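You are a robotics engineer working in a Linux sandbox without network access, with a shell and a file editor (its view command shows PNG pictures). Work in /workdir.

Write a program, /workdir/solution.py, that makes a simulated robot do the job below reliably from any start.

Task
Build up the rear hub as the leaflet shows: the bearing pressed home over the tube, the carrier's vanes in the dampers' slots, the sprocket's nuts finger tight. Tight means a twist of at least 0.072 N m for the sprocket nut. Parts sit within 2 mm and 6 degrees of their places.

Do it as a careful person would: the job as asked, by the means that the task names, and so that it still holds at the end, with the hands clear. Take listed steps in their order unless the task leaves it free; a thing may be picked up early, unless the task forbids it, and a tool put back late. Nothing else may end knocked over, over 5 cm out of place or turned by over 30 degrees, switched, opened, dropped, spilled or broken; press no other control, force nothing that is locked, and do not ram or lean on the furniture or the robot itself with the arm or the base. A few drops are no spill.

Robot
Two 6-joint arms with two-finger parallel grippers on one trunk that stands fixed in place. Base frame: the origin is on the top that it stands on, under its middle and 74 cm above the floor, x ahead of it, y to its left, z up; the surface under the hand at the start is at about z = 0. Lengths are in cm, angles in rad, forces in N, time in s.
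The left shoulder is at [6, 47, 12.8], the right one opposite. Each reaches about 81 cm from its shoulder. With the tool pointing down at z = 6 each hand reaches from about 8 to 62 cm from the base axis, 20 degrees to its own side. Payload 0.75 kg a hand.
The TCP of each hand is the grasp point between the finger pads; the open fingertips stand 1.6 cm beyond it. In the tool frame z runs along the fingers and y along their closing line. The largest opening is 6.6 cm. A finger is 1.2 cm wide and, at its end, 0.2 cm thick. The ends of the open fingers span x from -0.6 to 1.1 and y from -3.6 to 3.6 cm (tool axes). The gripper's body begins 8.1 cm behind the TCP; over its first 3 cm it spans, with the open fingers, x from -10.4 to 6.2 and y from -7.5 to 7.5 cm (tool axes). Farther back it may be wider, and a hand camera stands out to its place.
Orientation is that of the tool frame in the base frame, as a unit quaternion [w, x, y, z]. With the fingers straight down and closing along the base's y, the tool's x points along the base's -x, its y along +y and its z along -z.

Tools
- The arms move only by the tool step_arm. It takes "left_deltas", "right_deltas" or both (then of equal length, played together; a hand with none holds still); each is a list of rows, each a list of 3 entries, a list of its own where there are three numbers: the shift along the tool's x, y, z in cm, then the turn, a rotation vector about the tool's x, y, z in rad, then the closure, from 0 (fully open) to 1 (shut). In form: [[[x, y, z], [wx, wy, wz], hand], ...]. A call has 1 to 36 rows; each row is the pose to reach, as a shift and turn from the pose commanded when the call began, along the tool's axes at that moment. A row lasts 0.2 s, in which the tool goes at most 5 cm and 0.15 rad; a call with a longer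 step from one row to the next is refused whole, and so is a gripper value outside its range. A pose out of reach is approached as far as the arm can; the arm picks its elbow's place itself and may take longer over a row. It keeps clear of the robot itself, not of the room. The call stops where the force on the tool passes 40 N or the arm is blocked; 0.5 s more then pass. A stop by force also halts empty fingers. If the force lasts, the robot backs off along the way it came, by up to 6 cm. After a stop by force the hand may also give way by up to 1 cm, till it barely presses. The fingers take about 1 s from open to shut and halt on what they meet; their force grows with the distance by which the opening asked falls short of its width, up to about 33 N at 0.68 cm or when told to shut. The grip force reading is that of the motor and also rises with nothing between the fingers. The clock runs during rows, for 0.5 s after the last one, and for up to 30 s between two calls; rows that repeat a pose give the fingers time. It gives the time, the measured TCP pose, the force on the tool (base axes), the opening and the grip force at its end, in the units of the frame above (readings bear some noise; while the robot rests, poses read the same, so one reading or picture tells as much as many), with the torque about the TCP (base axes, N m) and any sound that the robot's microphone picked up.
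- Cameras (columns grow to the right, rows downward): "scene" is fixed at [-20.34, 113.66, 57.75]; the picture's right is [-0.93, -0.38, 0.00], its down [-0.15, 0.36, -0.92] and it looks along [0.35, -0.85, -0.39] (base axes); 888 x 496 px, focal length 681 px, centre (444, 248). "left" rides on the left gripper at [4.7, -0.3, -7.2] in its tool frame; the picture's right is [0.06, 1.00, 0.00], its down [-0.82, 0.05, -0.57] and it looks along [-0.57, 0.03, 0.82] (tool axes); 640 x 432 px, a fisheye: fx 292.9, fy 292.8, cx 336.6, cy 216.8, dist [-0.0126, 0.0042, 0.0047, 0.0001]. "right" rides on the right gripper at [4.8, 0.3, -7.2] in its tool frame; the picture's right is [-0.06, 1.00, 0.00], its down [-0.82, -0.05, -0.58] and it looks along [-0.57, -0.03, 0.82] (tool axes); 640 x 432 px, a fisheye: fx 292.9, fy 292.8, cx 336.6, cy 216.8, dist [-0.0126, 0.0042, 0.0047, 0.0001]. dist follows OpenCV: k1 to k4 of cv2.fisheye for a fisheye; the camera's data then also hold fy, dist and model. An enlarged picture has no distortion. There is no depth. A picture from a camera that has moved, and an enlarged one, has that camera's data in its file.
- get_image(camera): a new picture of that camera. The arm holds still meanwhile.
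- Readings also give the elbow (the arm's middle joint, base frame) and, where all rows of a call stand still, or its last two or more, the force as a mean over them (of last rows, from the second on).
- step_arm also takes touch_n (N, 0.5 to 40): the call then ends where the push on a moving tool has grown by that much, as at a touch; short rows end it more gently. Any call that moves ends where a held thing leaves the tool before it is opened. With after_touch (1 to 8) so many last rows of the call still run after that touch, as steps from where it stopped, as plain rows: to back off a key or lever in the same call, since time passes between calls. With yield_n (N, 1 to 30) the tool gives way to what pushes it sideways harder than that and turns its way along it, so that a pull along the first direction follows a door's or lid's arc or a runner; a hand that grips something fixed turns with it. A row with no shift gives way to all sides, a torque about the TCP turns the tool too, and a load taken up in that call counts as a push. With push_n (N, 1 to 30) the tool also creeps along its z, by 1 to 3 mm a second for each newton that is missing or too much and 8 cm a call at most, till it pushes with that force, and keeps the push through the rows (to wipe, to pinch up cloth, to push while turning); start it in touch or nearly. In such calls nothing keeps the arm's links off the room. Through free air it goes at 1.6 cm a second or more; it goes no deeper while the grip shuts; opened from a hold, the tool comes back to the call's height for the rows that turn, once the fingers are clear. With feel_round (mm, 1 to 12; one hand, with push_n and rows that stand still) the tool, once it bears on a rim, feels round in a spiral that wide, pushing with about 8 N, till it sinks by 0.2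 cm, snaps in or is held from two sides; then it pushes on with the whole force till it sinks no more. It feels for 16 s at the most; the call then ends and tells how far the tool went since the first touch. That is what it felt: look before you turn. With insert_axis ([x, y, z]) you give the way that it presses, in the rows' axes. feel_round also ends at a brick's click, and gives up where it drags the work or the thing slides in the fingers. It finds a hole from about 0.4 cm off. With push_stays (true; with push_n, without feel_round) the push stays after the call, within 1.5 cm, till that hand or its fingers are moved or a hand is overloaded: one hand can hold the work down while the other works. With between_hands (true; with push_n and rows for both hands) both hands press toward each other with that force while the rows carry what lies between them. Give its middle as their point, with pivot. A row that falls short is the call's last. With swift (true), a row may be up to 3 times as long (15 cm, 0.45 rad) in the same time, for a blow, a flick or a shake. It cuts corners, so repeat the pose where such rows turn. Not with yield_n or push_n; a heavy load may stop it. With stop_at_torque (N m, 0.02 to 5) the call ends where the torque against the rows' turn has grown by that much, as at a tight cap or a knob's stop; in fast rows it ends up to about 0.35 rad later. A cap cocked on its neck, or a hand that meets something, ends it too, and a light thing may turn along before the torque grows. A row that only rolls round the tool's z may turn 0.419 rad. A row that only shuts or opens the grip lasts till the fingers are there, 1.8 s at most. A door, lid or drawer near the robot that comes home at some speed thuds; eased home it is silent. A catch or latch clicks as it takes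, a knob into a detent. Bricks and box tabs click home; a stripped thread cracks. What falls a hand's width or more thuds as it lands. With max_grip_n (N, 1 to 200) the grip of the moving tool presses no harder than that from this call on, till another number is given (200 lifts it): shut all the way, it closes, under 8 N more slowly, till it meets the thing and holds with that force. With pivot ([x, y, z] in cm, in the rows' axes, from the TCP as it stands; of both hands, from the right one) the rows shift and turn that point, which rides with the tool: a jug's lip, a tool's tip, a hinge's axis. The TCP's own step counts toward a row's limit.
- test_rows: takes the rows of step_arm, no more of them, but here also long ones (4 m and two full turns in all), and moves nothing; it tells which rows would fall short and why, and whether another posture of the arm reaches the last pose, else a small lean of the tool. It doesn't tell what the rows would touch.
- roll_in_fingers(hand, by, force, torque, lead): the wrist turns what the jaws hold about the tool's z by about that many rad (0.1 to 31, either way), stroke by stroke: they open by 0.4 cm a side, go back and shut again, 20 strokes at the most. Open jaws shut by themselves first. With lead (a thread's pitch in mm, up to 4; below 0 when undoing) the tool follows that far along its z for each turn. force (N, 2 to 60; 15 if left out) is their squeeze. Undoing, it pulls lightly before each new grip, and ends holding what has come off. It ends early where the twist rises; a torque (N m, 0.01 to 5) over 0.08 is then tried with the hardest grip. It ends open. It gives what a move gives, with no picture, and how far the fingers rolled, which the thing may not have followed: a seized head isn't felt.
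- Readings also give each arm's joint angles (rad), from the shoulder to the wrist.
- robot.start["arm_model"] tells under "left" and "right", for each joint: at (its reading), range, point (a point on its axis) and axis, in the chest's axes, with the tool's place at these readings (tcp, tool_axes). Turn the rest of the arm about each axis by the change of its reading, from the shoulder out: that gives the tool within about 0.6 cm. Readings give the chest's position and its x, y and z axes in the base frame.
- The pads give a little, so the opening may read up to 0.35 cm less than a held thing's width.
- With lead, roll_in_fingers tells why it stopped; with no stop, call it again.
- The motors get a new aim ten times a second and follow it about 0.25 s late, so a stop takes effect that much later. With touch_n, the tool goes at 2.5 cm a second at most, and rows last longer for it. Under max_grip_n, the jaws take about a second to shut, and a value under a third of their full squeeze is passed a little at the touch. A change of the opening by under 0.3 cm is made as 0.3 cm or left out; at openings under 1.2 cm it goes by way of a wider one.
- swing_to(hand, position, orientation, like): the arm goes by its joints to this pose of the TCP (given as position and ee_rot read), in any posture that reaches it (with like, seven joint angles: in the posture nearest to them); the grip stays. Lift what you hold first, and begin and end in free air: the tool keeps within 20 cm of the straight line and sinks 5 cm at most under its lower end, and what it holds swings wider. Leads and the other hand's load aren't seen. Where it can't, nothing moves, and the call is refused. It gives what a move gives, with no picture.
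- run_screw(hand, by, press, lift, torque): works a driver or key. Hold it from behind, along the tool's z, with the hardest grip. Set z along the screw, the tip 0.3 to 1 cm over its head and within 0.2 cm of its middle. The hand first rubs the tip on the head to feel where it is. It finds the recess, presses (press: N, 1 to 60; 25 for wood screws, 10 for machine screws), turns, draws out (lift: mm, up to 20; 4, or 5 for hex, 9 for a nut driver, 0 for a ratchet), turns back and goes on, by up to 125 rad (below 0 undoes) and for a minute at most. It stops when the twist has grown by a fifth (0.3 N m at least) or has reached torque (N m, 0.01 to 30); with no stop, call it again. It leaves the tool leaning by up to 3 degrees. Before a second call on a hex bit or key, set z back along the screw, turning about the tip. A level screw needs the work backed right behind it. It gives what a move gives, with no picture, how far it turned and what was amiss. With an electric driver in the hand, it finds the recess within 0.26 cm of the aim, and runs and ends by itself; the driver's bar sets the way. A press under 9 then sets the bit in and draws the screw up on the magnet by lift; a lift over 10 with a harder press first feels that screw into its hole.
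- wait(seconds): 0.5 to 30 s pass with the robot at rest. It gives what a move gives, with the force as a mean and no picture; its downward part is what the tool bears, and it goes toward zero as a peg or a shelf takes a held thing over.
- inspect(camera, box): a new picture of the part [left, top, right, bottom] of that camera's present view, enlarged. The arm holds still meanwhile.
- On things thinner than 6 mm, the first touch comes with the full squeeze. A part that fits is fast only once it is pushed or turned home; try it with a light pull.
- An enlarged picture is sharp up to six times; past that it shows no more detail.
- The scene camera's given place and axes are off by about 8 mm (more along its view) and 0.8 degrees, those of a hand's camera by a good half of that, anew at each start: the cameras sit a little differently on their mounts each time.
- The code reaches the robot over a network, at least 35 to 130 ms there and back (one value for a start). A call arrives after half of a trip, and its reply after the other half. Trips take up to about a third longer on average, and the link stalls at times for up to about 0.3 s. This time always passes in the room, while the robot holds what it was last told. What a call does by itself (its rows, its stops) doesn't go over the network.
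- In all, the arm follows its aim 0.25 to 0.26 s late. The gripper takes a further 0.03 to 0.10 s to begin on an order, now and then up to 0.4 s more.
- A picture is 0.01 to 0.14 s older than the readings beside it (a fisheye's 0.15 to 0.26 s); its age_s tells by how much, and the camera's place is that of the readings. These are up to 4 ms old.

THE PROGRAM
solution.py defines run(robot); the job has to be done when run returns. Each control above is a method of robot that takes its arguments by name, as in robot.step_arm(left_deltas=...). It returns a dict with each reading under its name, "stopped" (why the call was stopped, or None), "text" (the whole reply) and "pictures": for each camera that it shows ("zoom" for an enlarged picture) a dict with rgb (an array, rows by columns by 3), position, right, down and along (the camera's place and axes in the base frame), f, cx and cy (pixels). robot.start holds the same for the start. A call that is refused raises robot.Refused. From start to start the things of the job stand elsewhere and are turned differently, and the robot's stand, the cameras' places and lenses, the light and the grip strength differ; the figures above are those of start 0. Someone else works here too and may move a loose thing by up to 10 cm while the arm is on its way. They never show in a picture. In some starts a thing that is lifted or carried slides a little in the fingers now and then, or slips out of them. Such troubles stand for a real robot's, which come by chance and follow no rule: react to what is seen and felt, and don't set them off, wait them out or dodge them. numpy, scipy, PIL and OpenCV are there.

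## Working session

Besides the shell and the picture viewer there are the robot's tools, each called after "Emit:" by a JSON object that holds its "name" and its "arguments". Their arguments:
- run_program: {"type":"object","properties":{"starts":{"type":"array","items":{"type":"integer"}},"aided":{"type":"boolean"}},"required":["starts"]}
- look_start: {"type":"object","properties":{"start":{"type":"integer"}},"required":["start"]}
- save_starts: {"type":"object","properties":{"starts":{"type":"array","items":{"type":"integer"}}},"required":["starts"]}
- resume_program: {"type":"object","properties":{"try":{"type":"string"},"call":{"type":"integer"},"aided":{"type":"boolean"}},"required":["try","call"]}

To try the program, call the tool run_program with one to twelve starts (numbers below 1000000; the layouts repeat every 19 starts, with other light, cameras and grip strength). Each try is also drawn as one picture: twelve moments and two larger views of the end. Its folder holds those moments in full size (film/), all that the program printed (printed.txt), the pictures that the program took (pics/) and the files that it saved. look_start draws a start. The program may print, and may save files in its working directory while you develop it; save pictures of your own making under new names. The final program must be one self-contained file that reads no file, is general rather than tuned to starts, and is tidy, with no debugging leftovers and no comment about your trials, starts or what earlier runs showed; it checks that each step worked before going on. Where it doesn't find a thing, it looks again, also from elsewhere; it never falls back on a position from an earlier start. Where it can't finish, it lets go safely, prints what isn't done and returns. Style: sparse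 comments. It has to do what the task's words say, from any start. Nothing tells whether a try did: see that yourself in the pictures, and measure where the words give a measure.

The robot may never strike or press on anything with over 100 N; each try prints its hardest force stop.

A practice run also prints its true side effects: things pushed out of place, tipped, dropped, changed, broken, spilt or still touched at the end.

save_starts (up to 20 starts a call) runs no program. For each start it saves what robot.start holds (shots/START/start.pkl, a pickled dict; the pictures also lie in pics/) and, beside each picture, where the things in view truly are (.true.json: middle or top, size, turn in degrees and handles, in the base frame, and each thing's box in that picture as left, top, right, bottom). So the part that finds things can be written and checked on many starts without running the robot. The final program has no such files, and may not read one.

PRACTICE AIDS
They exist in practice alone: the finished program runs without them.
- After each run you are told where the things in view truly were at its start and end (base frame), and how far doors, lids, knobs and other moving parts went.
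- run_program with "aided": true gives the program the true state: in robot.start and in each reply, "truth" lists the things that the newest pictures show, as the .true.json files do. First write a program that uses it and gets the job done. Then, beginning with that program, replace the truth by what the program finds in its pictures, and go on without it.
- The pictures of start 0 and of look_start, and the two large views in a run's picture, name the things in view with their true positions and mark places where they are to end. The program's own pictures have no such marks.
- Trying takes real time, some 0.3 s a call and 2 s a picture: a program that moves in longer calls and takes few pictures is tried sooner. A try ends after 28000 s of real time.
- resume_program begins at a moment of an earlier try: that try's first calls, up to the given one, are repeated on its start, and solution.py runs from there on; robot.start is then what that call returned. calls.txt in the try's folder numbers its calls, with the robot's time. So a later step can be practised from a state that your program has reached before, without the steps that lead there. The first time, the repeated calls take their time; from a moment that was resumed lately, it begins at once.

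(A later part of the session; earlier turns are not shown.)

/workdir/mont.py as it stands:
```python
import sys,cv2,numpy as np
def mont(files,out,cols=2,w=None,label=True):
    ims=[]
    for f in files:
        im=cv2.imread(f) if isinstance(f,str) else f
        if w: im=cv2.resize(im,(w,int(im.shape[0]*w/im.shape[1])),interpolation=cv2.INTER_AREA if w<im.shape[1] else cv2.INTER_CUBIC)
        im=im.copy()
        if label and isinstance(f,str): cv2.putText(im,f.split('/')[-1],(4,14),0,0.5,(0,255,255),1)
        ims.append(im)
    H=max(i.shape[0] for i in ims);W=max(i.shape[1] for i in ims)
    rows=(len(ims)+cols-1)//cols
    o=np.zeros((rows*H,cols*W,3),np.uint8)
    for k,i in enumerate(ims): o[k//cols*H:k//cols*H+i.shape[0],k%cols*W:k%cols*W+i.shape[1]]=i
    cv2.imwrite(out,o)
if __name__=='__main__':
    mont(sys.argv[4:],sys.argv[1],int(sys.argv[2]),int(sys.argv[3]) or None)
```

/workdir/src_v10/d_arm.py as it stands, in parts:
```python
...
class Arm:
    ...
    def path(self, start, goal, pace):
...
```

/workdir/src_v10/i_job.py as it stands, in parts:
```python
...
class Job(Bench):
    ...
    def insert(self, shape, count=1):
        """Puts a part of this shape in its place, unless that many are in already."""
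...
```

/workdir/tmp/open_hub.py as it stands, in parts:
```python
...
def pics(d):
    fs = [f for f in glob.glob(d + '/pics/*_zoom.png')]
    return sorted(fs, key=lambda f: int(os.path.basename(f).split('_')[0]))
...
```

View /workdir/tmp/open.png

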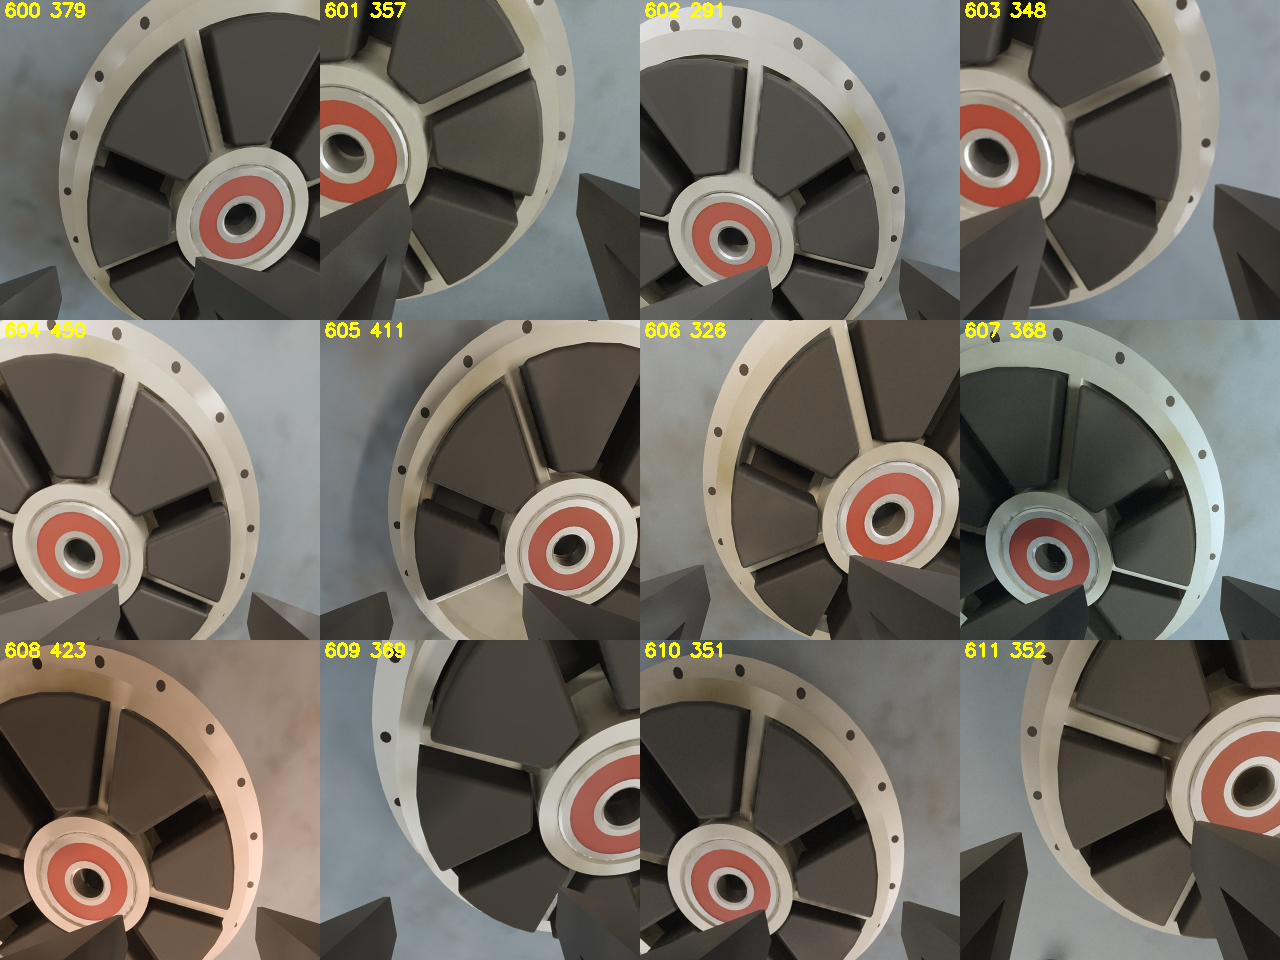

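View /workdir/tmp/ends.png

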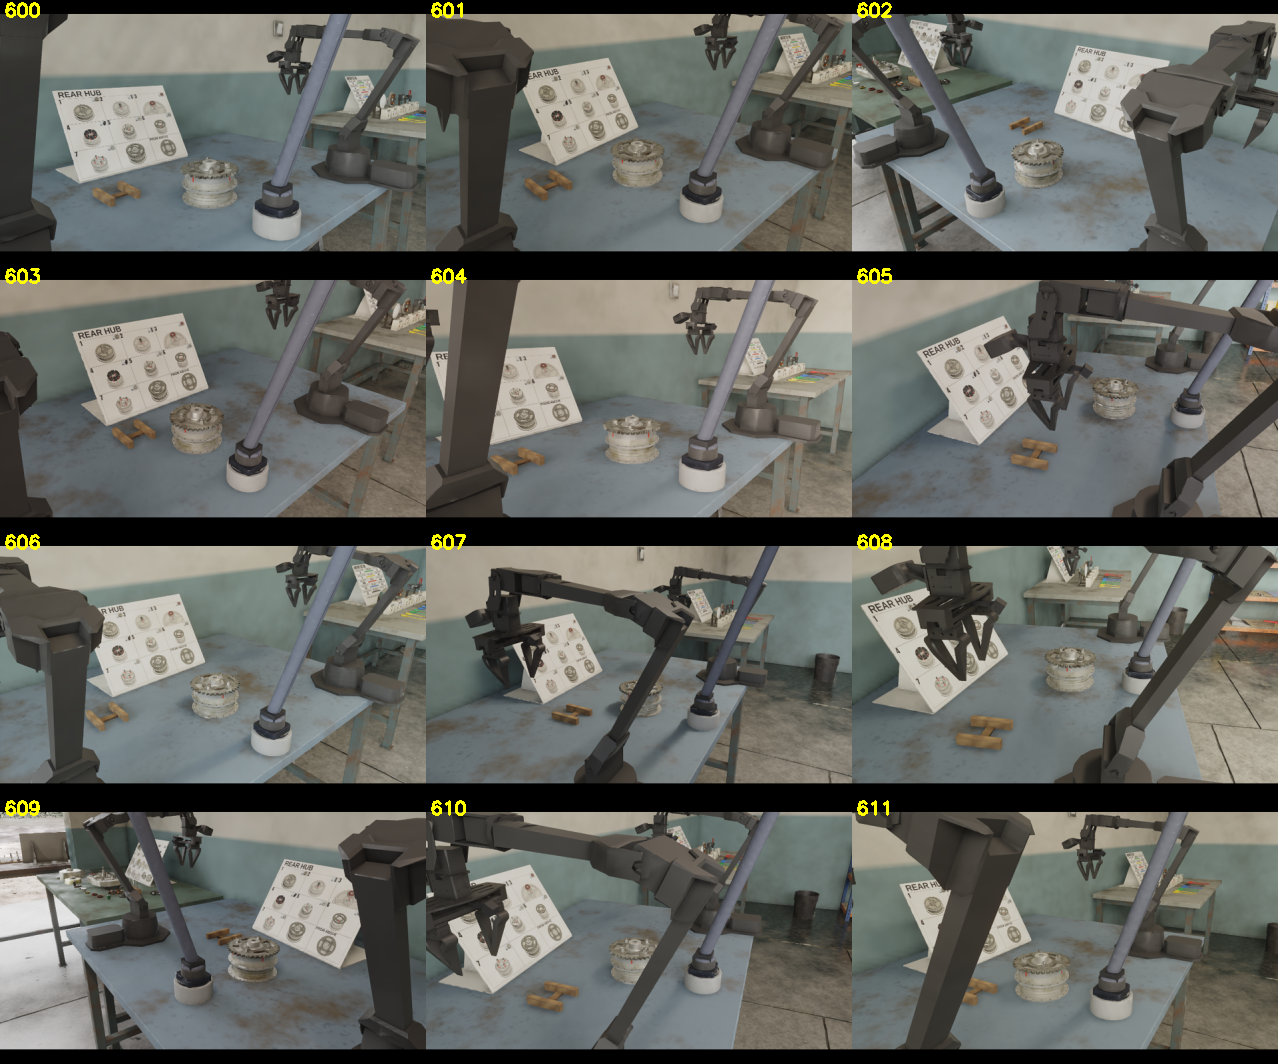

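```bash
cd /workdir && cat tmp/open_hub.py; cat > tmp/open3.py <<'EOF'
import glob, os, sys, cv2, numpy as np
sys.path.insert(0, '.'); sys.path.insert(0, 'tmp')
from mont import mont
from open_hub import pics
out = []
for s in sys.argv[2:]:
    d = 'runs/%s_start%s' % (sys.argv[1], s)
    P = pics(d); last = 0
    for k, f in enumerate(P):
        im = cv2.imread(f).astype(float)
        red = (im[..., 2] > 1.7 * im[..., 1]) & (im[..., 2] > 1.7 * im[..., 0]) & (im[..., 2] > 70)
        if red.sum() > 7000: last = k
    for f in P[last:last + 6]:
        im = cv2.resize(cv2.imread(f), (250, 250), interpolation=cv2.INTER_AREA)
        cv2.putText(im, d[-3:] + ' ' + os.path.basename(f)[:3], (4, 16), 0, 0.6, (0, 255, 255), 2); out.append(im)
mont(out, 'tmp/open.png', 6, label=False)
EOF
PYTHONPATH=.:tmp:$PYTHONPATH python3 tmp/open3.py 056 603 604 605 609 610
```

```text
import glob, os, sys, json, cv2, numpy as np
sys.path.insert(0, '.')
from mont import mont
from multiprocessing import Pool
def pics(d):
    fs = [f for f in glob.glob(d + '/pics/*_zoom.png')]
    return sorted(fs, key=lambda f: int(os.path.basename(f).split('_')[0]))
if __name__ == '__main__':
    d = sys.argv[1]; fs = pics(d); a, b = int(sys.argv[2]), int(sys.argv[3])
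    print(len(fs), json.load(open(fs[0].replace('.png', '.json'))))
    mont(fs[a:b], 'tmp/sheet.png', 10, 128)
```

View /workdir/tmp/open.png

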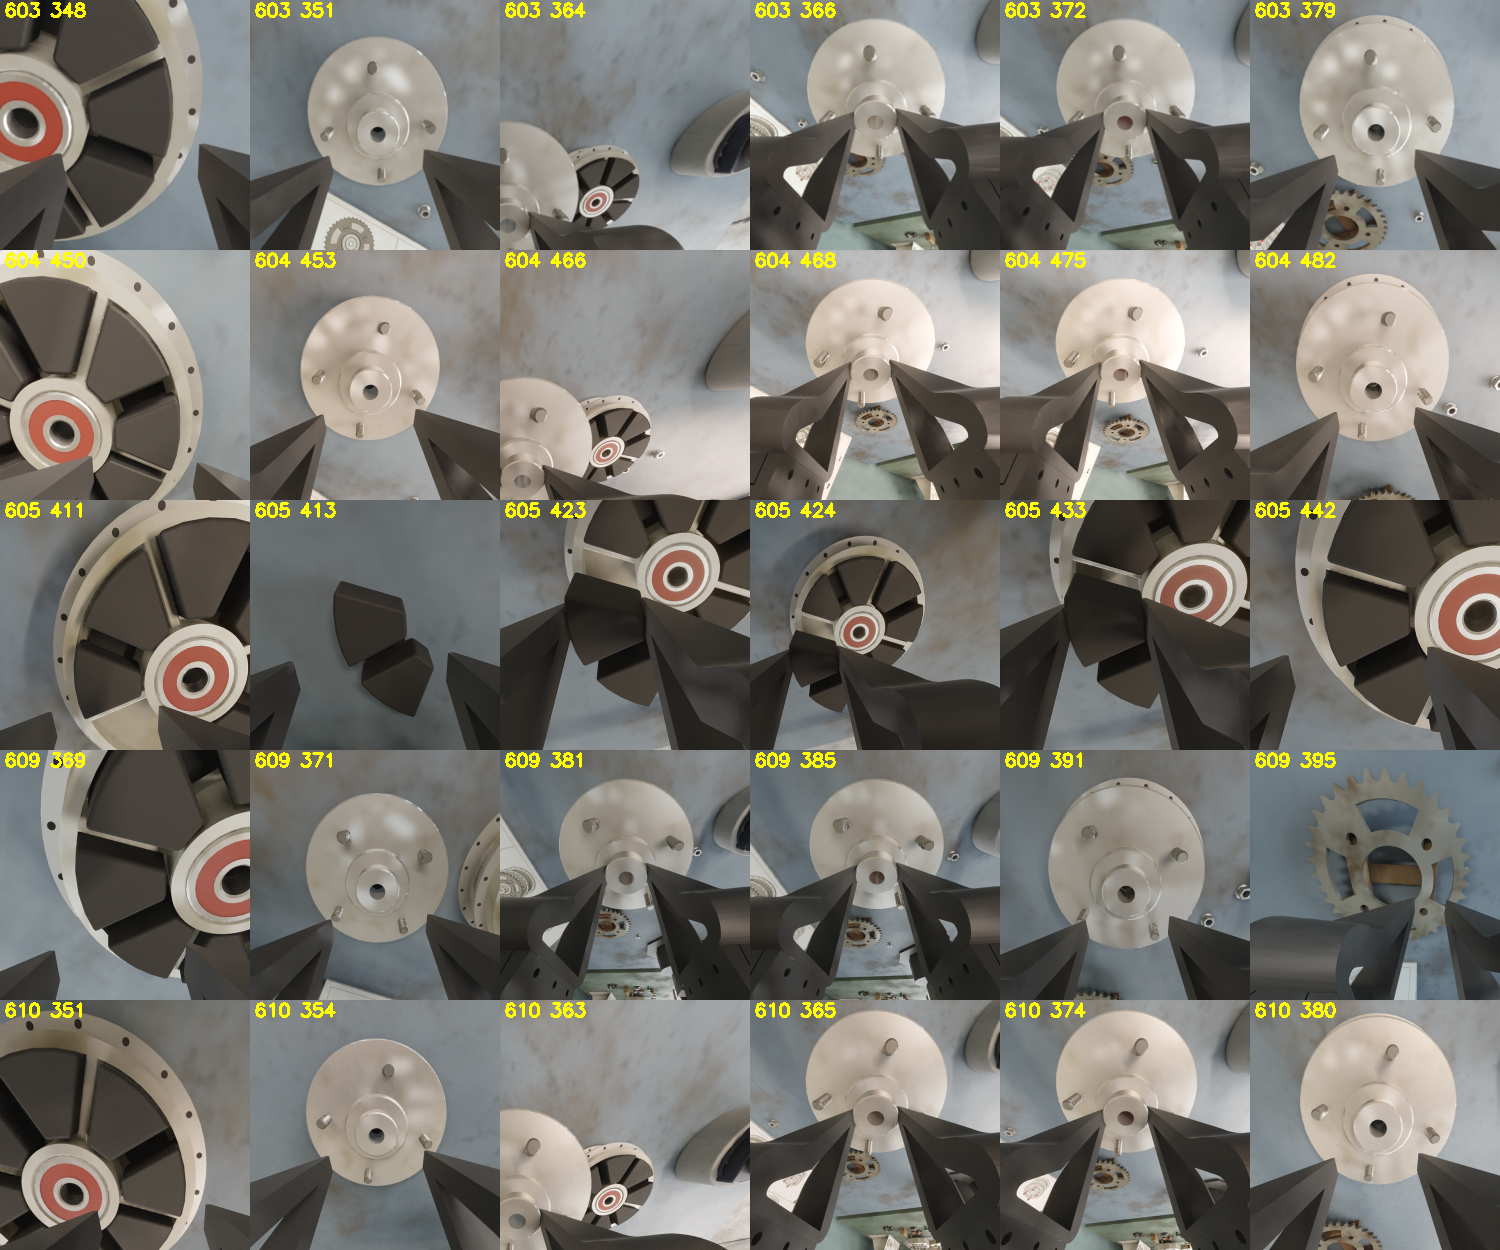

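```bash
cd /workdir && cat mont.py; ls runs/056_start609/pics/*_zoom.png | wc -l; cat > tmp/sh2.py <<'EOF'
import sys,os,cv2
sys.path.insert(0,'.'); sys.path.insert(0,'tmp')
from mont import mont
from open_hub import pics
d,a,b=sys.argv[1],int(sys.argv[2]),int(sys.argv[3]); out=[]
for f in pics(d):
    n=int(os.path.basename(f).split('_')[0])
    if a<=n<=b:
        im=cv2.resize(cv2.imread(f),(160,160),interpolation=cv2.INTER_AREA); cv2.putText(im,str(n),(2,14),0,0.5,(0,255,255),1); out.append(im)
mont(out,'tmp/sheet.png',9,label=False); print(len(out))
EOF
python3 tmp/sh2.py runs/056_start609 75 371
```

```text
import sys,cv2,numpy as np
def mont(files,out,cols=2,w=None,label=True):
    ims=[]
    for f in files:
        im=cv2.imread(f) if isinstance(f,str) else f
        if w: im=cv2.resize(im,(w,int(im.shape[0]*w/im.shape[1])),interpolation=cv2.INTER_AREA if w<im.shape[1] else cv2.INTER_CUBIC)
        im=im.copy()
        if label and isinstance(f,str): cv2.putText(im,f.split('/')[-1],(4,14),0,0.5,(0,255,255),1)
        ims.append(im)
    H=max(i.shape[0] for i in ims);W=max(i.shape[1] for i in ims)
    rows=(len(ims)+cols-1)//cols
    o=np.zeros((rows*H,cols*W,3),np.uint8)
    for k,i in enumerate(ims): o[k//cols*H:k//cols*H+i.shape[0],k%cols*W:k%cols*W+i.shape[1]]=i
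    cv2.imwrite(out,o)
if __name__=='__main__':
    mont(sys.argv[4:],sys.argv[1],int(sys.argv[2]),int(sys.argv[3]) or None)
148
53
```

View /workdir/tmp/sheet.png

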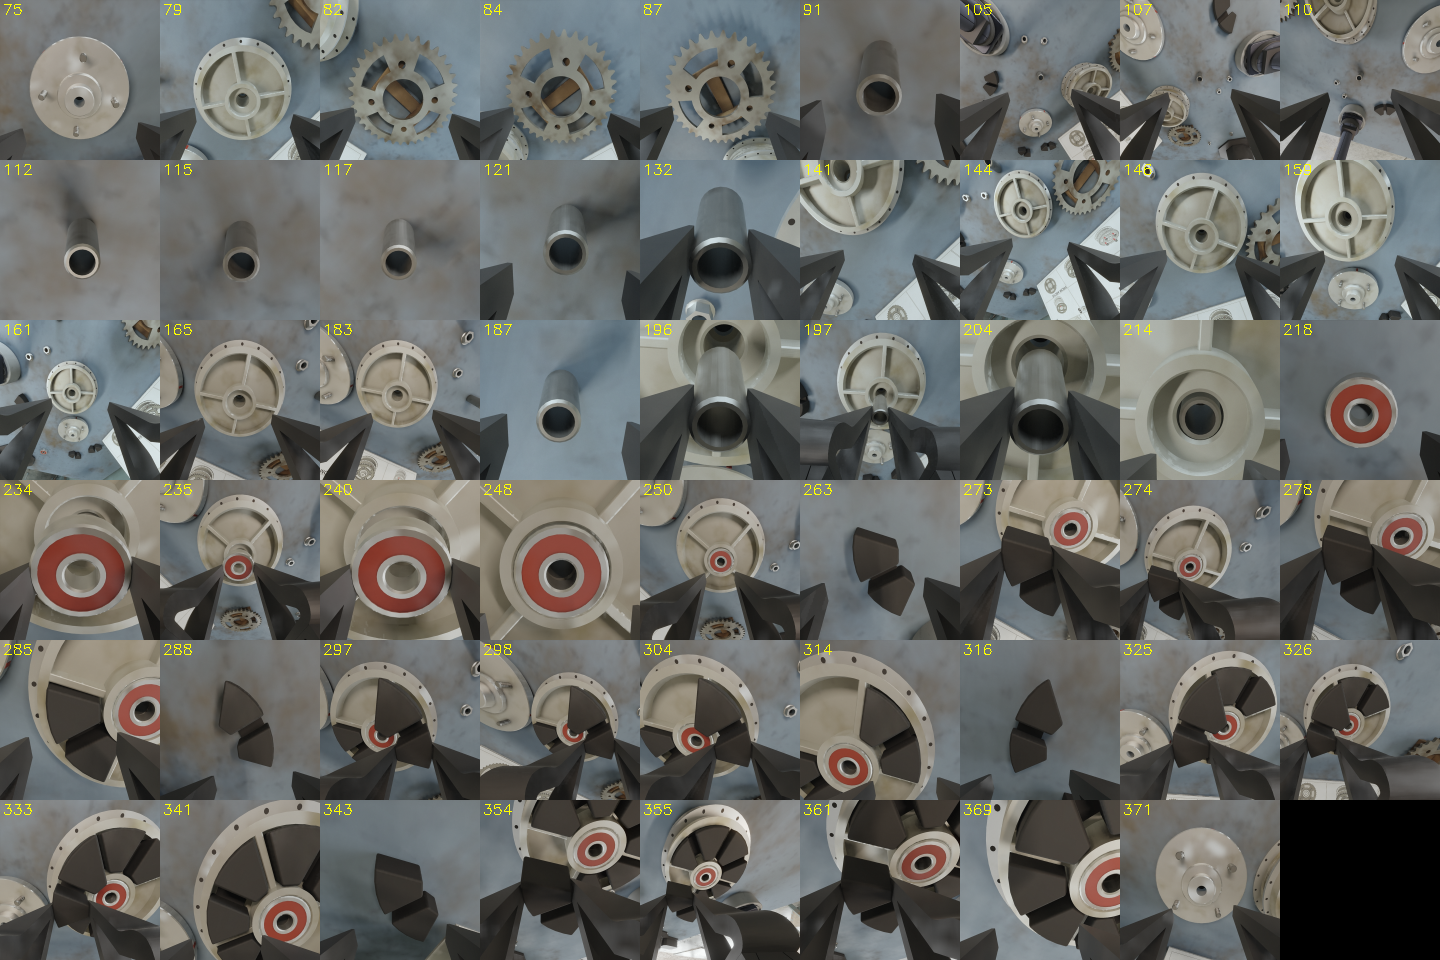

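```bash
cd /workdir && python3 tmp/sh2.py runs/056_start609 391 590; sed -n 392,420p runs/056_start609/calls.txt | tr '\n' ';'
```

```text
37
392 666.6 s step_arm;393 667.6 s step_arm;394 668.5 s step_arm;395 669.7 s step_arm;396 670.9 s step_arm;397 672.0 s step_arm;398 673.0 s step_arm;399 674.0 s step_arm;400 675.3 s step_arm;401 678.9 s step_arm;402 679.8 s step_arm;403 681.0 s step_arm;404 685.4 s step_arm;405 685.5 s inspect;406 690.1 s step_arm;407 690.1 s inspect;408 694.7 s step_arm;409 694.8 s inspect;410 708.8 s step_arm;411 708.9 s inspect;412 713.5 s step_arm;413 713.5 s inspect;414 718.1 s step_arm;415 718.2 s inspect;416 738.0 s step_arm;417 739.4 s step_arm;418 739.5 s inspect;419 740.5 s step_arm;420 742.5 s step_arm;
```

View /workdir/tmp/sheet.png

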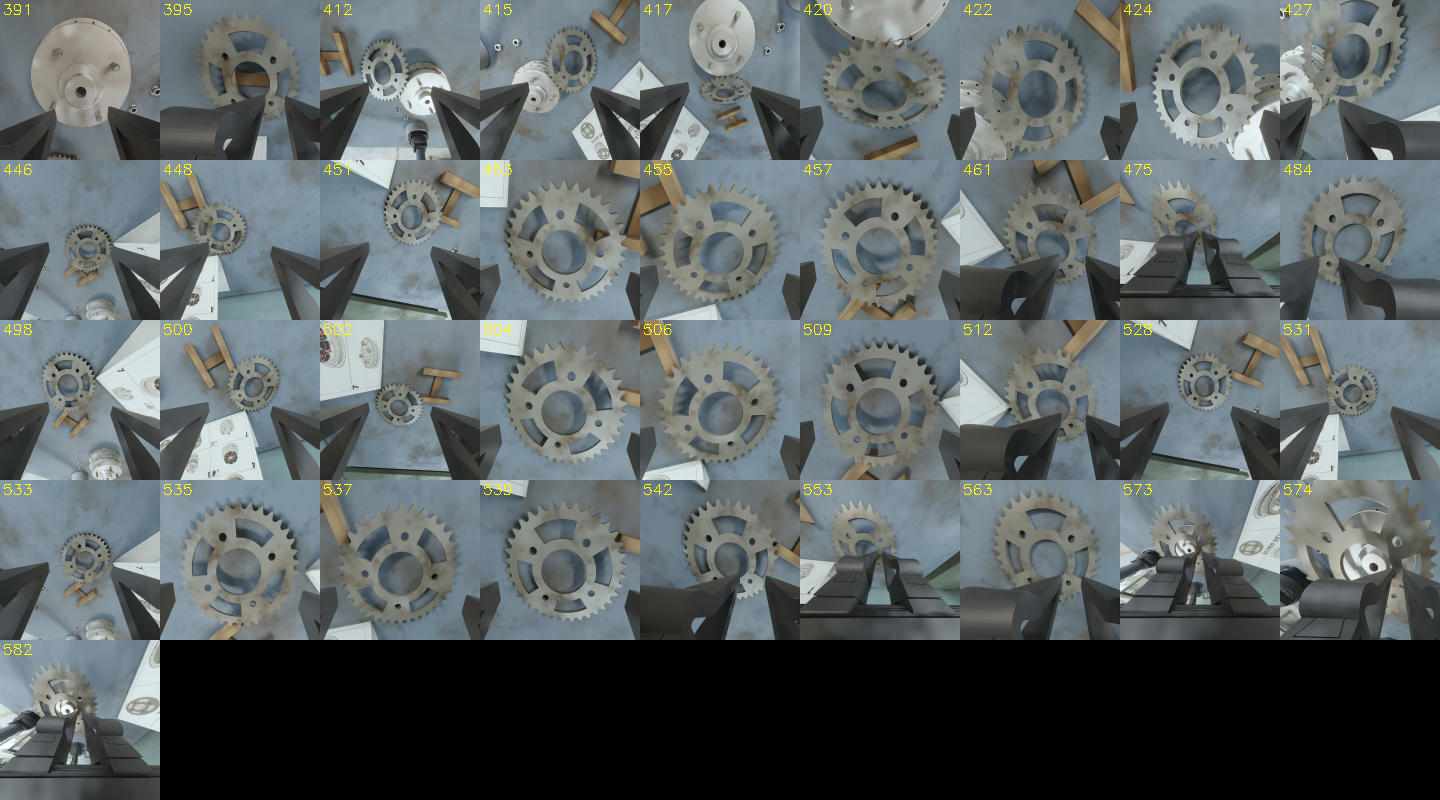

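Emit:
{"name": "run_program", "arguments": {"starts": [612,613,614,615,616,617,618,619,620,621,622,623]}}

```text
start 612: the program ran to its end; ended at 1299 s after 699 calls; force stops 0; side effects: none; picture: runs/057_start612/film.png
truly, at the start (base frame, cm): rear wheel hub middle [43.4, 1.9, 3.5], turned -154.0 degrees; distance tube middle [8.3, 10.1, 2.4], turned 143.0 degrees; rubber damper middle [28.1, -5.4, 1.2], turned 37.0 degrees; rubber damper middle [28.7, -18.8, 1.2], turned -175.0 degrees; rubber damper middle [41.0, -38.2, 1.2], turned 133.0 degrees; rubber damper middle [25.7, -30.7, 1.2], turned 82.0 degrees; sprocket carrier middle [43.2, -19.5, 2.3], turned -13.0 degrees; rear sprocket middle [39.5, 26.0, 2.5], turned -90.0 degrees; wheel bearing middle [29.0, 11.3, 0.6], turned 64.0 degrees; sprocket nut middle [19.5, -7.3, 0.5], turned -149.0 degrees; sprocket nut middle [22.6, 7.7, 0.5], turned -40.0 degrees; sprocket nut middle [25.4, 24.9, 0.5], turned 107.0 degrees; sprocket nut middle [39.9, 17.8, 0.5], turned 20.0 degrees; leaflet middle [67.4, 11.6, 13.3], turned -90.0 degrees
truly, at the end (base frame, cm): rear wheel hub middle [22.2, -1.8, 3.5], turned -154.0 degrees; distance tube middle [22.1, -1.7, 3.4], turned 171.0 degrees; rubber damper middle [25.7, -0.1, 5.8], turned 26.0 degrees; rubber damper middle [23.9, -5.2, 5.8], turned -64.0 degrees; rubber damper middle [18.8, -3.4, 5.8], turned -154.0 degrees; rubber damper middle [20.5, 1.7, 5.8], turned 116.0 degrees; sprocket carrier middle [22.2, -1.8, 7.7], turned 26.0 degrees; rear sprocket middle [22.1, -1.9, 8.0], turned -154.0 degrees; wheel bearing middle [22.2, -1.8, 6.5], turned 70.0 degrees; sprocket nut middle [26.4, -3.3, 8.8], turned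 -101.0 degrees; sprocket nut middle [20.7, -6.1, 8.8], turned -117.0 degrees; sprocket nut middle [23.6, 2.4, 8.8], turned 78.0 degrees; sprocket nut middle [17.9, -0.4, 8.8], turned 17.0 degrees
tube: the nut is not where it was
bearing: the bearing is not in its seat

start 613: the program ran to its end; ended at 1384 s after 832 calls; force stops 0; side effects: none; picture: runs/057_start613/film.png
truly, at the start (base frame, cm): rear wheel hub middle [42.1, 8.0, 3.5], turned -161.0 degrees; distance tube middle [21.5, -24.0, 2.4], turned 156.0 degrees; rubber damper middle [16.3, 2.7, 1.2], turned -168.0 degrees; rubber damper middle [37.4, -42.3, 1.2], turned -5.0 degrees; rubber damper middle [47.2, -35.5, 1.2], turned -52.0 degrees; rubber damper middle [49.2, -15.6, 1.2], turned -177.0 degrees; sprocket carrier middle [34.2, -12.4, 2.3], turned -57.0 degrees; rear sprocket middle [39.5, 26.0, 2.5], turned -90.0 degrees; wheel bearing middle [27.4, 16.5, 0.6], turned 37.0 degrees; sprocket nut middle [19.4, -13.0, 0.5], turned 132.0 degrees; sprocket nut middle [46.8, 27.9, 0.5], turned 0.0 degrees; sprocket nut middle [26.5, 6.7, 0.5], turned 64.0 degrees; sprocket nut middle [29.2, 39.2, 0.5], turned -6.0 degrees; leaflet middle [66.1, 8.1, 13.3], turned -91.0 degrees
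truly, at the end (base frame, cm): rear wheel hub middle [21.7, 0.6, 3.5], turned -136.0 degrees; distance tube middle [21.7, 0.6, 3.4], turned 154.0 degrees; rubber damper middle [18.9, -2.1, 5.8], turned -136.0 degrees; rubber damper middle [24.4, -2.1, 5.8], turned -45.0 degrees; sprocket carrier middle [21.6, 0.6, 7.7], turned -46.0 degrees; rear sprocket middle [21.6, 0.6, 8.0], turned -136.0 degrees; wheel bearing middle [21.7, 0.6, 6.5], turned 15.0 degrees; sprocket nut middle [21.6, -3.9, 8.8], turned 118.0 degrees; sprocket nut middle [26.1, 0.6, 8.8], turned -52.0 degrees; sprocket nut middle [17.1, 0.7, 8.8], turned 55.0 degrees; sprocket nut middle [21.7, 5.1, 8.8], turned -45.0 degrees
tube: the fingers have not got the hub
tube: the hub is not where it was

start 614: the program ran to its end; ended at 1250 s after 778 calls; force stops 0; side effects: none; picture: runs/057_start614/film.png
truly, at the start (base frame, cm): rear wheel hub middle [27.5, 6.0, 3.5], turned -80.0 degrees; distance tube middle [20.5, -8.3, 2.4], turned 4.0 degrees; rubber damper middle [28.7, -28.6, 1.2], turned 147.0 degrees; rubber damper middle [13.2, -29.7, 1.2], turned 88.0 degrees; rubber damper middle [48.9, -26.6, 1.2], turned -113.0 degrees; rubber damper middle [7.7, -12.3, 1.2], turned -134.0 degrees; sprocket carrier middle [39.5, -11.8, 2.3], turned -77.0 degrees; rear sprocket middle [34.5, 26.0, 2.5], turned -90.0 degrees; wheel bearing middle [43.5, -34.9, 0.6], turned 125.0 degrees; sprocket nut middle [20.1, 33.7, 0.5], turned 14.0 degrees; sprocket nut middle [36.4, 18.5, 0.5], turned -49.0 degrees; sprocket nut middle [11.3, -3.9, 0.5], turned 103.0 degrees; sprocket nut middle [10.6, 20.2, 0.5], turned 57.0 degrees; leaflet middle [59.6, 13.6, 13.3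], turned -93.0 degrees
truly, at the end (base frame, cm): rear wheel hub middle [23.5, -1.0, 3.5], turned -92.0 degrees; distance tube middle [23.5, -1.0, 3.4], turned 28.0 degrees; rubber damper middle [19.6, -0.8, 5.8], turned 178.0 degrees; rubber damper middle [23.3, -4.8, 5.8], turned -92.0 degrees; sprocket carrier middle [23.5, -0.9, 7.7], turned -92.0 degrees; rear sprocket middle [23.6, -0.9, 8.0], turned 178.0 degrees; wheel bearing middle [23.5, -1.0, 6.5], turned 170.0 degrees; sprocket nut middle [20.5, 2.4, 8.8], turned -54.0 degrees; sprocket nut middle [20.2, -3.9, 8.8], turned -39.0 degrees; sprocket nut middle [26.6, -4.2, 8.8], turned 142.0 degrees; sprocket nut middle [26.8, 2.1, 8.8], turned 44.0 degrees
tube: the fingers have not got the hub
tube: the hub is not where it was

start 615: the program ran to its end; ended at 1287 s after 755 calls; force stops 0; side effects: none; picture: runs/057_start615/film.png
truly, at the start (base frame, cm): rear wheel hub middle [31.5, 12.1, 3.5], turned -71.0 degrees; distance tube middle [7.2, 12.3, 2.4], turned -3.0 degrees; rubber damper middle [14.5, -18.0, 1.2], turned -50.0 degrees; rubber damper middle [50.5, -15.1, 1.2], turned 37.0 degrees; rubber damper middle [56.8, -25.9, 1.2], turned 18.0 degrees; rubber damper middle [18.1, -36.9, 1.2], turned -88.0 degrees; sprocket carrier middle [32.3, -10.5, 2.3], turned -88.0 degrees; rear sprocket middle [34.5, 31.0, 2.5], turned -90.0 degrees; wheel bearing middle [6.6, 7.2, 0.6], turned 117.0 degrees; sprocket nut middle [4.9, 17.5, 0.5], turned 12.0 degrees; sprocket nut middle [27.8, 42.8, 0.5], turned 68.0 degrees; sprocket nut middle [17.3, 11.0, 0.5], turned 19.0 degrees; sprocket nut middle [10.6, 28.4, 0.5], turned 24.0 degrees; leaflet middle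 [57.0, 19.0, 13.3], turned -89.0 degrees
truly, at the end (base frame, cm): rear wheel hub middle [21.0, 0.1, 3.5], turned -68.0 degrees; distance tube middle [21.0, 0.2, 3.4], turned 10.0 degrees; rubber damper middle [22.4, -3.5, 5.8], turned -69.0 degrees; rubber damper middle [17.4, -1.3, 5.8], turned -159.0 degrees; sprocket carrier middle [21.0, 0.2, 7.7], turned -69.0 degrees; rear sprocket middle [21.0, 0.1, 8.0], turned -158.0 degrees; wheel bearing middle [21.0, 0.1, 6.5], turned 18.0 degrees; sprocket nut middle [16.9, 2.0, 8.8], turned 14.0 degrees; sprocket nut middle [19.2, -4.0, 8.8], turned 15.0 degrees; sprocket nut middle [22.8, 4.3, 8.8], turned 13.0 degrees; sprocket nut middle [25.1, -1.6, 8.8], turned 1.0 degrees; leaflet middle [57.0, 19.0, 13.3], turned -89.0 degrees
bearing: the bearing needs another grip
bearing: the bearing is not in its seat
damper 2: the damper is not where it was
damper 4: the hand does not get to its place

start 616: the program ran to its end; ended at 1148 s after 661 calls; force stops 0; side effects: none; picture: runs/057_start616/film.png
truly, at the start (base frame, cm): rear wheel hub middle [33.0, -6.3, 3.5], turned -82.0 degrees; distance tube middle [21.2, 2.0, 2.4], turned -167.0 degrees; rubber damper middle [29.3, -32.6, 1.2], turned -91.0 degrees; rubber damper middle [23.2, -23.6, 1.2], turned 171.0 degrees; rubber damper middle [13.7, -33.1, 1.2], turned 68.0 degrees; rubber damper middle [38.7, -39.8, 1.2], turned 38.0 degrees; sprocket carrier middle [45.4, -25.4, 2.3], turned -109.0 degrees; rear sprocket middle [39.5, 16.0, 2.5], turned -90.0 degrees; wheel bearing middle [13.4, 0.2, 0.6], turned 23.0 degrees; sprocket nut middle [10.2, -9.2, 0.5], turned 97.0 degrees; sprocket nut middle [17.6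, 14.7, 0.5], turned 24.0 degrees; sprocket nut middle [29.4, 12.0, 0.5], turned 153.0 degrees; sprocket nut middle [32.5, 26.6, 0.5], turned 32.0 degrees; leaflet middle [66.0, -6.4, 13.3], turned -89.0 degrees
truly, at the end (base frame, cm): rear wheel hub middle [24.9, -0.5, 3.5], turned -83.0 degrees; distance tube middle [24.9, -0.4, 3.4], turned -169.0 degrees; rubber damper middle [25.3, -4.3, 5.8], turned -84.0 degrees; rubber damper middle [21.0, -1.0, 5.8], turned -173.0 degrees; rubber damper middle [28.7, -0.2, 5.8], turned 6.0 degrees; rubber damper middle [24.5, 3.3, 5.8], turned 96.0 degrees; sprocket carrier middle [24.9, -0.6, 7.7], turned -83.0 degrees; rear sprocket middle [24.9, -0.6, 8.0], turned -173.0 degrees; wheel bearing middle [24.9, -0.5, 6.5], turned -16.0 degrees; sprocket nut middle [28.4, -3.4, 8.8], turned 89.0 degrees; sprocket nut middle [21.4, 2.2, 8.8], turned -2.0 degrees; sprocket nut middle [22.1, -4.1, 8.8], turned 164.0 degrees; sprocket nut middle [27.7, 2.9, 8.8], turned 30.0 degrees
nut 3: the nut is not where it was

start 617: the program ran to its end; ended at 1191 s after 675 calls; force stops 0; side effects: none; picture: runs/057_start617/film.png
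truly, at the start (base frame, cm): rear wheel hub middle [30.5, -5.0, 3.5], turned -80.0 degrees; distance tube middle [23.4, -25.2, 2.4], turned 53.0 degrees; rubber damper middle [11.3, -25.2, 1.2], turned -97.0 degrees; rubber damper middle [41.7, -48.6, 1.2], turned 30.0 degrees; rubber damper middle [46.7, -0.8, 1.2], turned 32.0 degrees; rubber damper middle [25.1, -44.7, 1.2], turned -112.0 degrees; sprocket carrier middle [35.2, -26.0, 2.3], turned 45.0 degrees; rear sprocket middle [39.5, 16.0, 2.5], turned -90.0 degrees; wheel bearing middle [42.5, -40.6, 0.6], turned 166.0 degrees; sprocket nut middle [31.1, 30.3, 0.5], turned 79.0 degrees; sprocket nut middle [48.8, 20.2, 0.5], turned 105.0 degrees; sprocket nut middle [11.2, 19.5, 0.5], turned -33.0 degrees; sprocket nut middle [49.4, 6.2, 0.5], turned -89.0 degrees; leaflet middle [63.2, -5.5, 13.3], turned -95.0 degrees
truly, at the end (base frame, cm): rear wheel hub middle [23.4, -0.8, 3.5], turned -82.0 degrees; distance tube middle [23.4, -0.8, 3.4], turned 74.0 degrees; rubber damper middle [19.6, -1.3, 5.8], turned -173.0 degrees; rubber damper middle [22.9, 3.0, 5.8], turned 97.0 degrees; rubber damper middle [27.3, -0.4, 5.8], turned 7.0 degrees; sprocket carrier middle [23.5, -0.8, 7.7], turned 97.0 degrees; rear sprocket middle [23.5, -0.9, 8.0], turned -172.0 degrees; wheel bearing middle [23.4, -0.8, 6.5], turned -143.0 degrees; sprocket nut middle [26.3, 2.7, 8.8], turned 32.0 degrees; sprocket nut middle [20.7, -4.4, 8.8], turned -59.0 degrees; sprocket nut middle [19.9, 1.9, 8.8], turned -61.0 degrees; sprocket nut middle [27.1, -3.6, 8.8], turned -119.0 degrees

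start 618: the program ran to its end; ended at 1247 s after 703 calls; force stops 0; side effects: none; picture: runs/057_start618/film.png
truly, at the start (base frame, cm): rear wheel hub middle [13.7, 13.1, 3.5], turned 103.0 degrees; distance tube middle [34.7, -44.5, 2.4], turned 24.0 degrees; rubber damper middle [20.7, -5.0, 1.2], turned 152.0 degrees; rubber damper middle [8.9, -8.2, 1.2], turned -148.0 degrees; rubber damper middle [50.5, -38.1, 1.2], turned -6.0 degrees; rubber damper middle [20.6, -25.7, 1.2], turned -124.0 degrees; sprocket carrier middle [39.3, -23.9, 2.3], turned 5.0 degrees; rear sprocket middle [39.5, 16.0, 2.5], turned -90.0 degrees; wheel bearing middle [36.8, -36.1, 0.6], turned 48.0 degrees; sprocket nut middle [29.1, 22.2, 0.5], turned 35.0 degrees; sprocket nut middle [45.3, 0.3, 0.5], turned 111.0 degrees; sprocket nut middle [32.7, 1.6, 0.5], turned -99.0 degrees; sprocket nut middle [22.9, 25.4, 0.5], turned 100.0 degrees; leaflet middle [65.4, -15.5, 13.3], turned -90.0 degrees
truly, at the end (base frame, cm): rear wheel hub middle [20.7, 0.0, 3.5], turned 113.0 degrees; distance tube middle [20.7, 0.1, 3.4], turned 104.0 degrees; rubber damper middle [19.2, 3.5, 5.8], turned 113.0 degrees; rubber damper middle [17.1, -1.5, 5.8], turned -158.0 degrees; rubber damper middle [24.3, 1.4, 5.8], turned 23.0 degrees; rubber damper middle [22.2, -3.6, 5.8], turned -67.0 degrees; sprocket carrier middle [20.7, 0.0, 7.7], turned 23.0 degrees; rear sprocket middle [20.7, 0.0, 8.0], turned -157.0 degrees; wheel bearing middle [20.7, 0.0, 6.5], turned 90.0 degrees; sprocket nut middle [22.4, 4.2, 8.8], turned -11.0 degrees; sprocket nut middle [19.0, -4.2, 8.8], turned 74.0 degrees; sprocket nut middle [16.5, 1.7, 8.8], turned -107.0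 degrees; sprocket nut middle [24.9, -1.7, 8.8], turned 78.0 degrees
damper 1: the damper needs another grip

start 619: the program ran to its end; ended at 1341 s after 811 calls; force stops 0; side effects: none; picture: runs/057_start619/film.png
truly, at the start (base frame, cm): rear wheel hub middle [30.0, -5.1, 3.5], turned -86.0 degrees; distance tube middle [38.5, -43.3, 2.4], turned 158.0 degrees; rubber damper middle [21.8, -19.2, 1.2], turned 24.0 degrees; rubber damper middle [21.5, -31.1, 1.2], turned -180.0 degrees; rubber damper middle [43.9, -7.6, 1.2], turned 159.0 degrees; rubber damper middle [22.5, -40.8, 1.2], turned -70.0 degrees; sprocket carrier middle [44.2, -23.7, 2.3], turned 36.0 degrees; rear sprocket middle [39.5, 16.0, 2.5], turned -90.0 degrees; wheel bearing middle [39.1, -37.7, 0.6], turned 180.0 degrees; sprocket nut middle [19.0, -0.6, 0.5], turned -120.0 degrees; sprocket nut middle [52.6, 5.4, 0.5], turned -4.0 degrees; sprocket nut middle [15.4, -0.5, 0.5], turned 110.0 degrees; sprocket nut middle [27.6, 31.5, 0.5], turned 124.0 degrees; leaflet middle [66.3, -1.7, 13.3], turned -89.0 degrees
truly, at the end (base frame, cm): rear wheel hub middle [19.4, -2.6, 3.5], turned -87.0 degrees; distance tube middle [19.4, -2.6, 3.4], turned -103.0 degrees; rubber damper middle [19.6, -6.4, 5.8], turned -87.0 degrees; rubber damper middle [15.6, -2.8, 5.8], turned -177.0 degrees; rubber damper middle [19.3, 1.2, 5.8], turned 93.0 degrees; rubber damper middle [23.3, -2.5, 5.8], turned 3.0 degrees; sprocket carrier middle [19.4, -2.6, 7.7], turned 93.0 degrees; rear sprocket middle [19.4, -2.6, 8.0], turned -177.0 degrees; wheel bearing middle [19.4, -2.6, 6.5], turned -124.0 degrees; sprocket nut middle [16.1, 0.4, 8.8], turned 177.0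 degrees; sprocket nut middle [22.7, -5.7, 8.8], turned -52.0 degrees; sprocket nut middle [16.4, -5.9, 8.8], turned 40.0 degrees; sprocket nut middle [22.5, 0.7, 8.8], turned 71.0 degrees
tube: the hub is not where it was
bearing: the bearing is not in its seat

start 620: the program ran to its end; ended at 1446 s after 842 calls; force stops 1, the hardest at 40 N; side effects: none; picture: runs/057_start620/film.png
truly, at the start (base frame, cm): rear wheel hub middle [32.9, 3.6, 3.5], turned 92.0 degrees; distance tube middle [31.1, -33.2, 2.4], turned -149.0 degrees; rubber damper middle [45.7, -34.7, 1.2], turned 89.0 degrees; rubber damper middle [19.6, -13.0, 1.2], turned -8.0 degrees; rubber damper middle [21.0, -29.3, 1.2], turned -55.0 degrees; rubber damper middle [40.5, -40.8, 1.2], turned 89.0 degrees; sprocket carrier middle [31.9, -15.6, 2.3], turned -78.0 degrees; rear sprocket middle [34.5, 21.0, 2.5], turned -90.0 degrees; wheel bearing middle [20.3, 0.4, 0.6], turned 46.0 degrees; sprocket nut middle [15.7, 22.7, 0.5], turned -117.0 degrees; sprocket nut middle [14.8, 1.0, 0.5], turned 144.0 degrees; sprocket nut middle [34.6, 28.4, 0.5], turned 147.0 degrees; sprocket nut middle [21.9, 6.4, 0.5], turned -68.0 degrees; leaflet middle [57.5, -6.3, 13.3], turned -80.0 degrees
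truly, at the end (base frame, cm): rear wheel hub middle [22.6, -1.4, 3.5], turned 93.0 degrees; distance tube middle [22.6, -1.5, 3.4], turned 111.0 degrees; rubber damper middle [22.4, 2.4, 5.8], turned 93.0 degrees; rubber damper middle [26.5, -1.1, 5.8], turned 3.0 degrees; rubber damper middle [18.8, -1.5, 5.8], turned -177.0 degrees; sprocket carrier middle [22.7, -1.4, 7.7], turned -87.0 degrees; rear sprocket middle [22.7, -1.3, 8.0], turned -176.0 degrees; wheel bearing middle [22.6, -1.4, 6.5], turned 71.0 degrees; sprocket nut middle [19.7, -4.7, 8.8], turned -141.0 degrees; sprocket nut middle [19.4, 1.6, 8.8], turned 105.0 degrees; sprocket nut middle [26.1, -4.4, 8.8], turned 144.0 degrees; sprocket nut middle [25.7, 2.0, 8.8], turned -56.0 degrees
tube: the tube slipped out of the fingers
tube: the tube is not where it was
centring the carrier: stopped in row 2 (left hand): the force on the tool passed its limit at 40 N (the readings are from after the stop); the commanded pose is now the measured one

start 621: the program ran to its end; ended at 1056 s after 626 calls; force stops 0; side effects: none; picture: runs/057_start621/film.png
truly, at the start (base frame, cm): rear wheel hub middle [19.3, -0.2, 3.5], turned 176.0 degrees; distance tube middle [5.5, -7.6, 2.4], turned 60.0 degrees; rubber damper middle [47.4, -37.0, 1.2], turned -77.0 degrees; rubber damper middle [35.0, -36.6, 1.2], turned -162.0 degrees; rubber damper middle [41.1, -18.1, 1.2], turned 111.0 degrees; rubber damper middle [23.6, -30.5, 1.2], turned -133.0 degrees; sprocket carrier middle [44.3, -2.8, 2.3], turned -151.0 degrees; rear sprocket middle [39.5, 26.0, 2.5], turned -90.0 degrees; wheel bearing middle [21.9, -13.5, 0.6], turned -117.0 degrees; sprocket nut middle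 [23.4, 25.9, 0.5], turned 176.0 degrees; sprocket nut middle [42.8, 40.8, 0.5], turned 16.0 degrees; sprocket nut middle [27.1, 26.6, 0.5], turned 117.0 degrees; sprocket nut middle [26.1, 32.7, 0.5], turned 144.0 degrees; leaflet middle [67.2, 6.6, 13.3], turned -90.0 degrees
truly, at the end (base frame, cm): rear wheel hub middle [19.3, -0.4, 3.5], turned 174.0 degrees; rubber damper middle [23.2, -0.8, 5.8], turned -5.0 degrees; rubber damper middle [19.8, 3.4, 5.8], turned 84.0 degrees; rubber damper middle [15.5, 0.0, 5.8], turned 174.0 degrees; rubber damper middle [19.0, -4.2, 5.8], turned -96.0 degrees; sprocket carrier middle [19.3, -0.5, 7.7], turned -96.0 degrees; rear sprocket middle [19.3, -0.4, 8.0], turned 174.0 degrees; wheel bearing middle [19.3, -0.4, 6.5], turned -124.0 degrees; sprocket nut middle [15.8, -3.3, 8.8], turned 137.0 degrees; sprocket nut middle [22.8, 2.4, 8.8], turned -42.0 degrees; sprocket nut middle [16.5, 3.0, 8.8], turned 76.0 degrees; sprocket nut middle [22.1, -3.9, 8.8], turned 32.0 degrees

start 622: the program ran to its end; ended at 1047 s after 608 calls; force stops 0; side effects: none; picture: runs/057_start622/film.png
truly, at the start (base frame, cm): rear wheel hub middle [25.8, -7.9, 3.5], turned 112.0 degrees; distance tube middle [16.9, -21.1, 2.4], turned 180.0 degrees; rubber damper middle [24.0, -38.6, 1.2], turned -100.0 degrees; rubber damper middle [36.2, -39.9, 1.2], turned -42.0 degrees; rubber damper middle [20.6, -47.1, 1.2], turned 106.0 degrees; rubber damper middle [37.6, -59.9, 1.2], turned -14.0 degrees; sprocket carrier middle [34.2, -25.8, 2.3], turned 178.0 degrees; rear sprocket middle [34.5, 11.0, 2.5], turned -90.0 degrees; wheel bearing middle [5.5, -26.6, 0.6], turned -72.0 degrees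; sprocket nut middle [22.8, 16.6, 0.5], turned 21.0 degrees; sprocket nut middle [18.8, 25.5, 0.5], turned -95.0 degrees; sprocket nut middle [39.4, -13.5, 0.5], turned 166.0 degrees; sprocket nut middle [40.2, -3.0, 0.5], turned -93.0 degrees; leaflet middle [54.4, -6.5, 13.3], turned -90.0 degrees
truly, at the end (base frame, cm): rear wheel hub middle [21.3, -1.8, 3.5], turned 112.0 degrees; distance tube middle [21.3, -1.8, 3.4], turned 175.0 degrees; rubber damper middle [22.7, -5.4, 5.8], turned -69.0 degrees; rubber damper middle [24.9, -0.4, 5.8], turned 21.0 degrees; rubber damper middle [17.7, -3.2, 5.8], turned -158.0 degrees; rubber damper middle [19.8, 1.8, 5.8], turned 112.0 degrees; sprocket carrier middle [21.2, -1.8, 7.7], turned -158.0 degrees; rear sprocket middle [21.2, -1.8, 8.0], turned -68.0 degrees; sprocket nut middle [17.1, -0.1, 8.8], turned 14.0 degrees; sprocket nut middle [23.0, 2.3, 8.8], turned -104.0 degrees; sprocket nut middle [19.4, -6.0, 8.8], turned 165.0 degrees; sprocket nut middle [25.3, -3.6, 8.8], turned 104.0 degrees
tube: the hub is not where it was

start 623: the program ran to its end; ended at 1217 s after 705 calls; force stops 0; side effects: none; picture: runs/057_start623/film.png
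truly, at the start (base frame, cm): rear wheel hub middle [34.0, 0.1, 3.5], turned 91.0 degrees; distance tube middle [26.3, 10.5, 2.4], turned -97.0 degrees; rubber damper middle [40.8, -31.4, 1.2], turned 115.0 degrees; rubber damper middle [17.9, -31.9, 1.2], turned 69.0 degrees; rubber damper middle [11.7, -13.9, 1.2], turned 96.0 degrees; rubber damper middle [38.1, -41.0, 1.2], turned -53.0 degrees; sprocket carrier middle [40.0, -18.4, 2.3], turned 83.0 degrees; rear sprocket middle [39.5, 21.0, 2.5], turned -90.0 degrees; wheel bearing middle [48.4, -5.9, 0.6], turned 140.0 degrees; sprocket nut middle [23.1, 27.8, 0.5], turned -106.0 degrees; sprocket nut middle [18.3, 9.3, 0.5], turned 147.0 degrees; sprocket nut middle [22.7, -0.6, 0.5], turned -95.0 degrees; sprocket nut middle [47.1, 1.9, 0.5], turned 151.0 degrees; leaflet middle [67.4, 5.9, 13.3], turned -91.0 degrees
truly, at the end (base frame, cm): rear wheel hub middle [25.6, -2.1, 3.5], turned 86.0 degrees; distance tube middle [25.6, -2.2, 3.4], turned -106.0 degrees; rubber damper middle [21.8, -1.9, 5.8], turned 177.0 degrees; rubber damper middle [25.9, 1.7, 5.8], turned 86.0 degrees; rubber damper middle [29.5, -2.4, 5.8], turned -3.0 degrees; sprocket carrier middle [25.7, -2.1, 7.7], turned 86.0 degrees; rear sprocket middle [25.7, -2.1, 8.0], turned 176.0 degrees; sprocket nut middle [22.8, 1.3, 8.8], turned -103.0 degrees; sprocket nut middle [22.4, -5.1, 8.8], turned 139.0 degrees; sprocket nut middle [29.1, 0.8, 8.8], turned -160.0 degrees; sprocket nut middle [28.7, -5.5, 8.8], turned 138.0 degrees
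bearing: the bearing slipped out of the fingers
```

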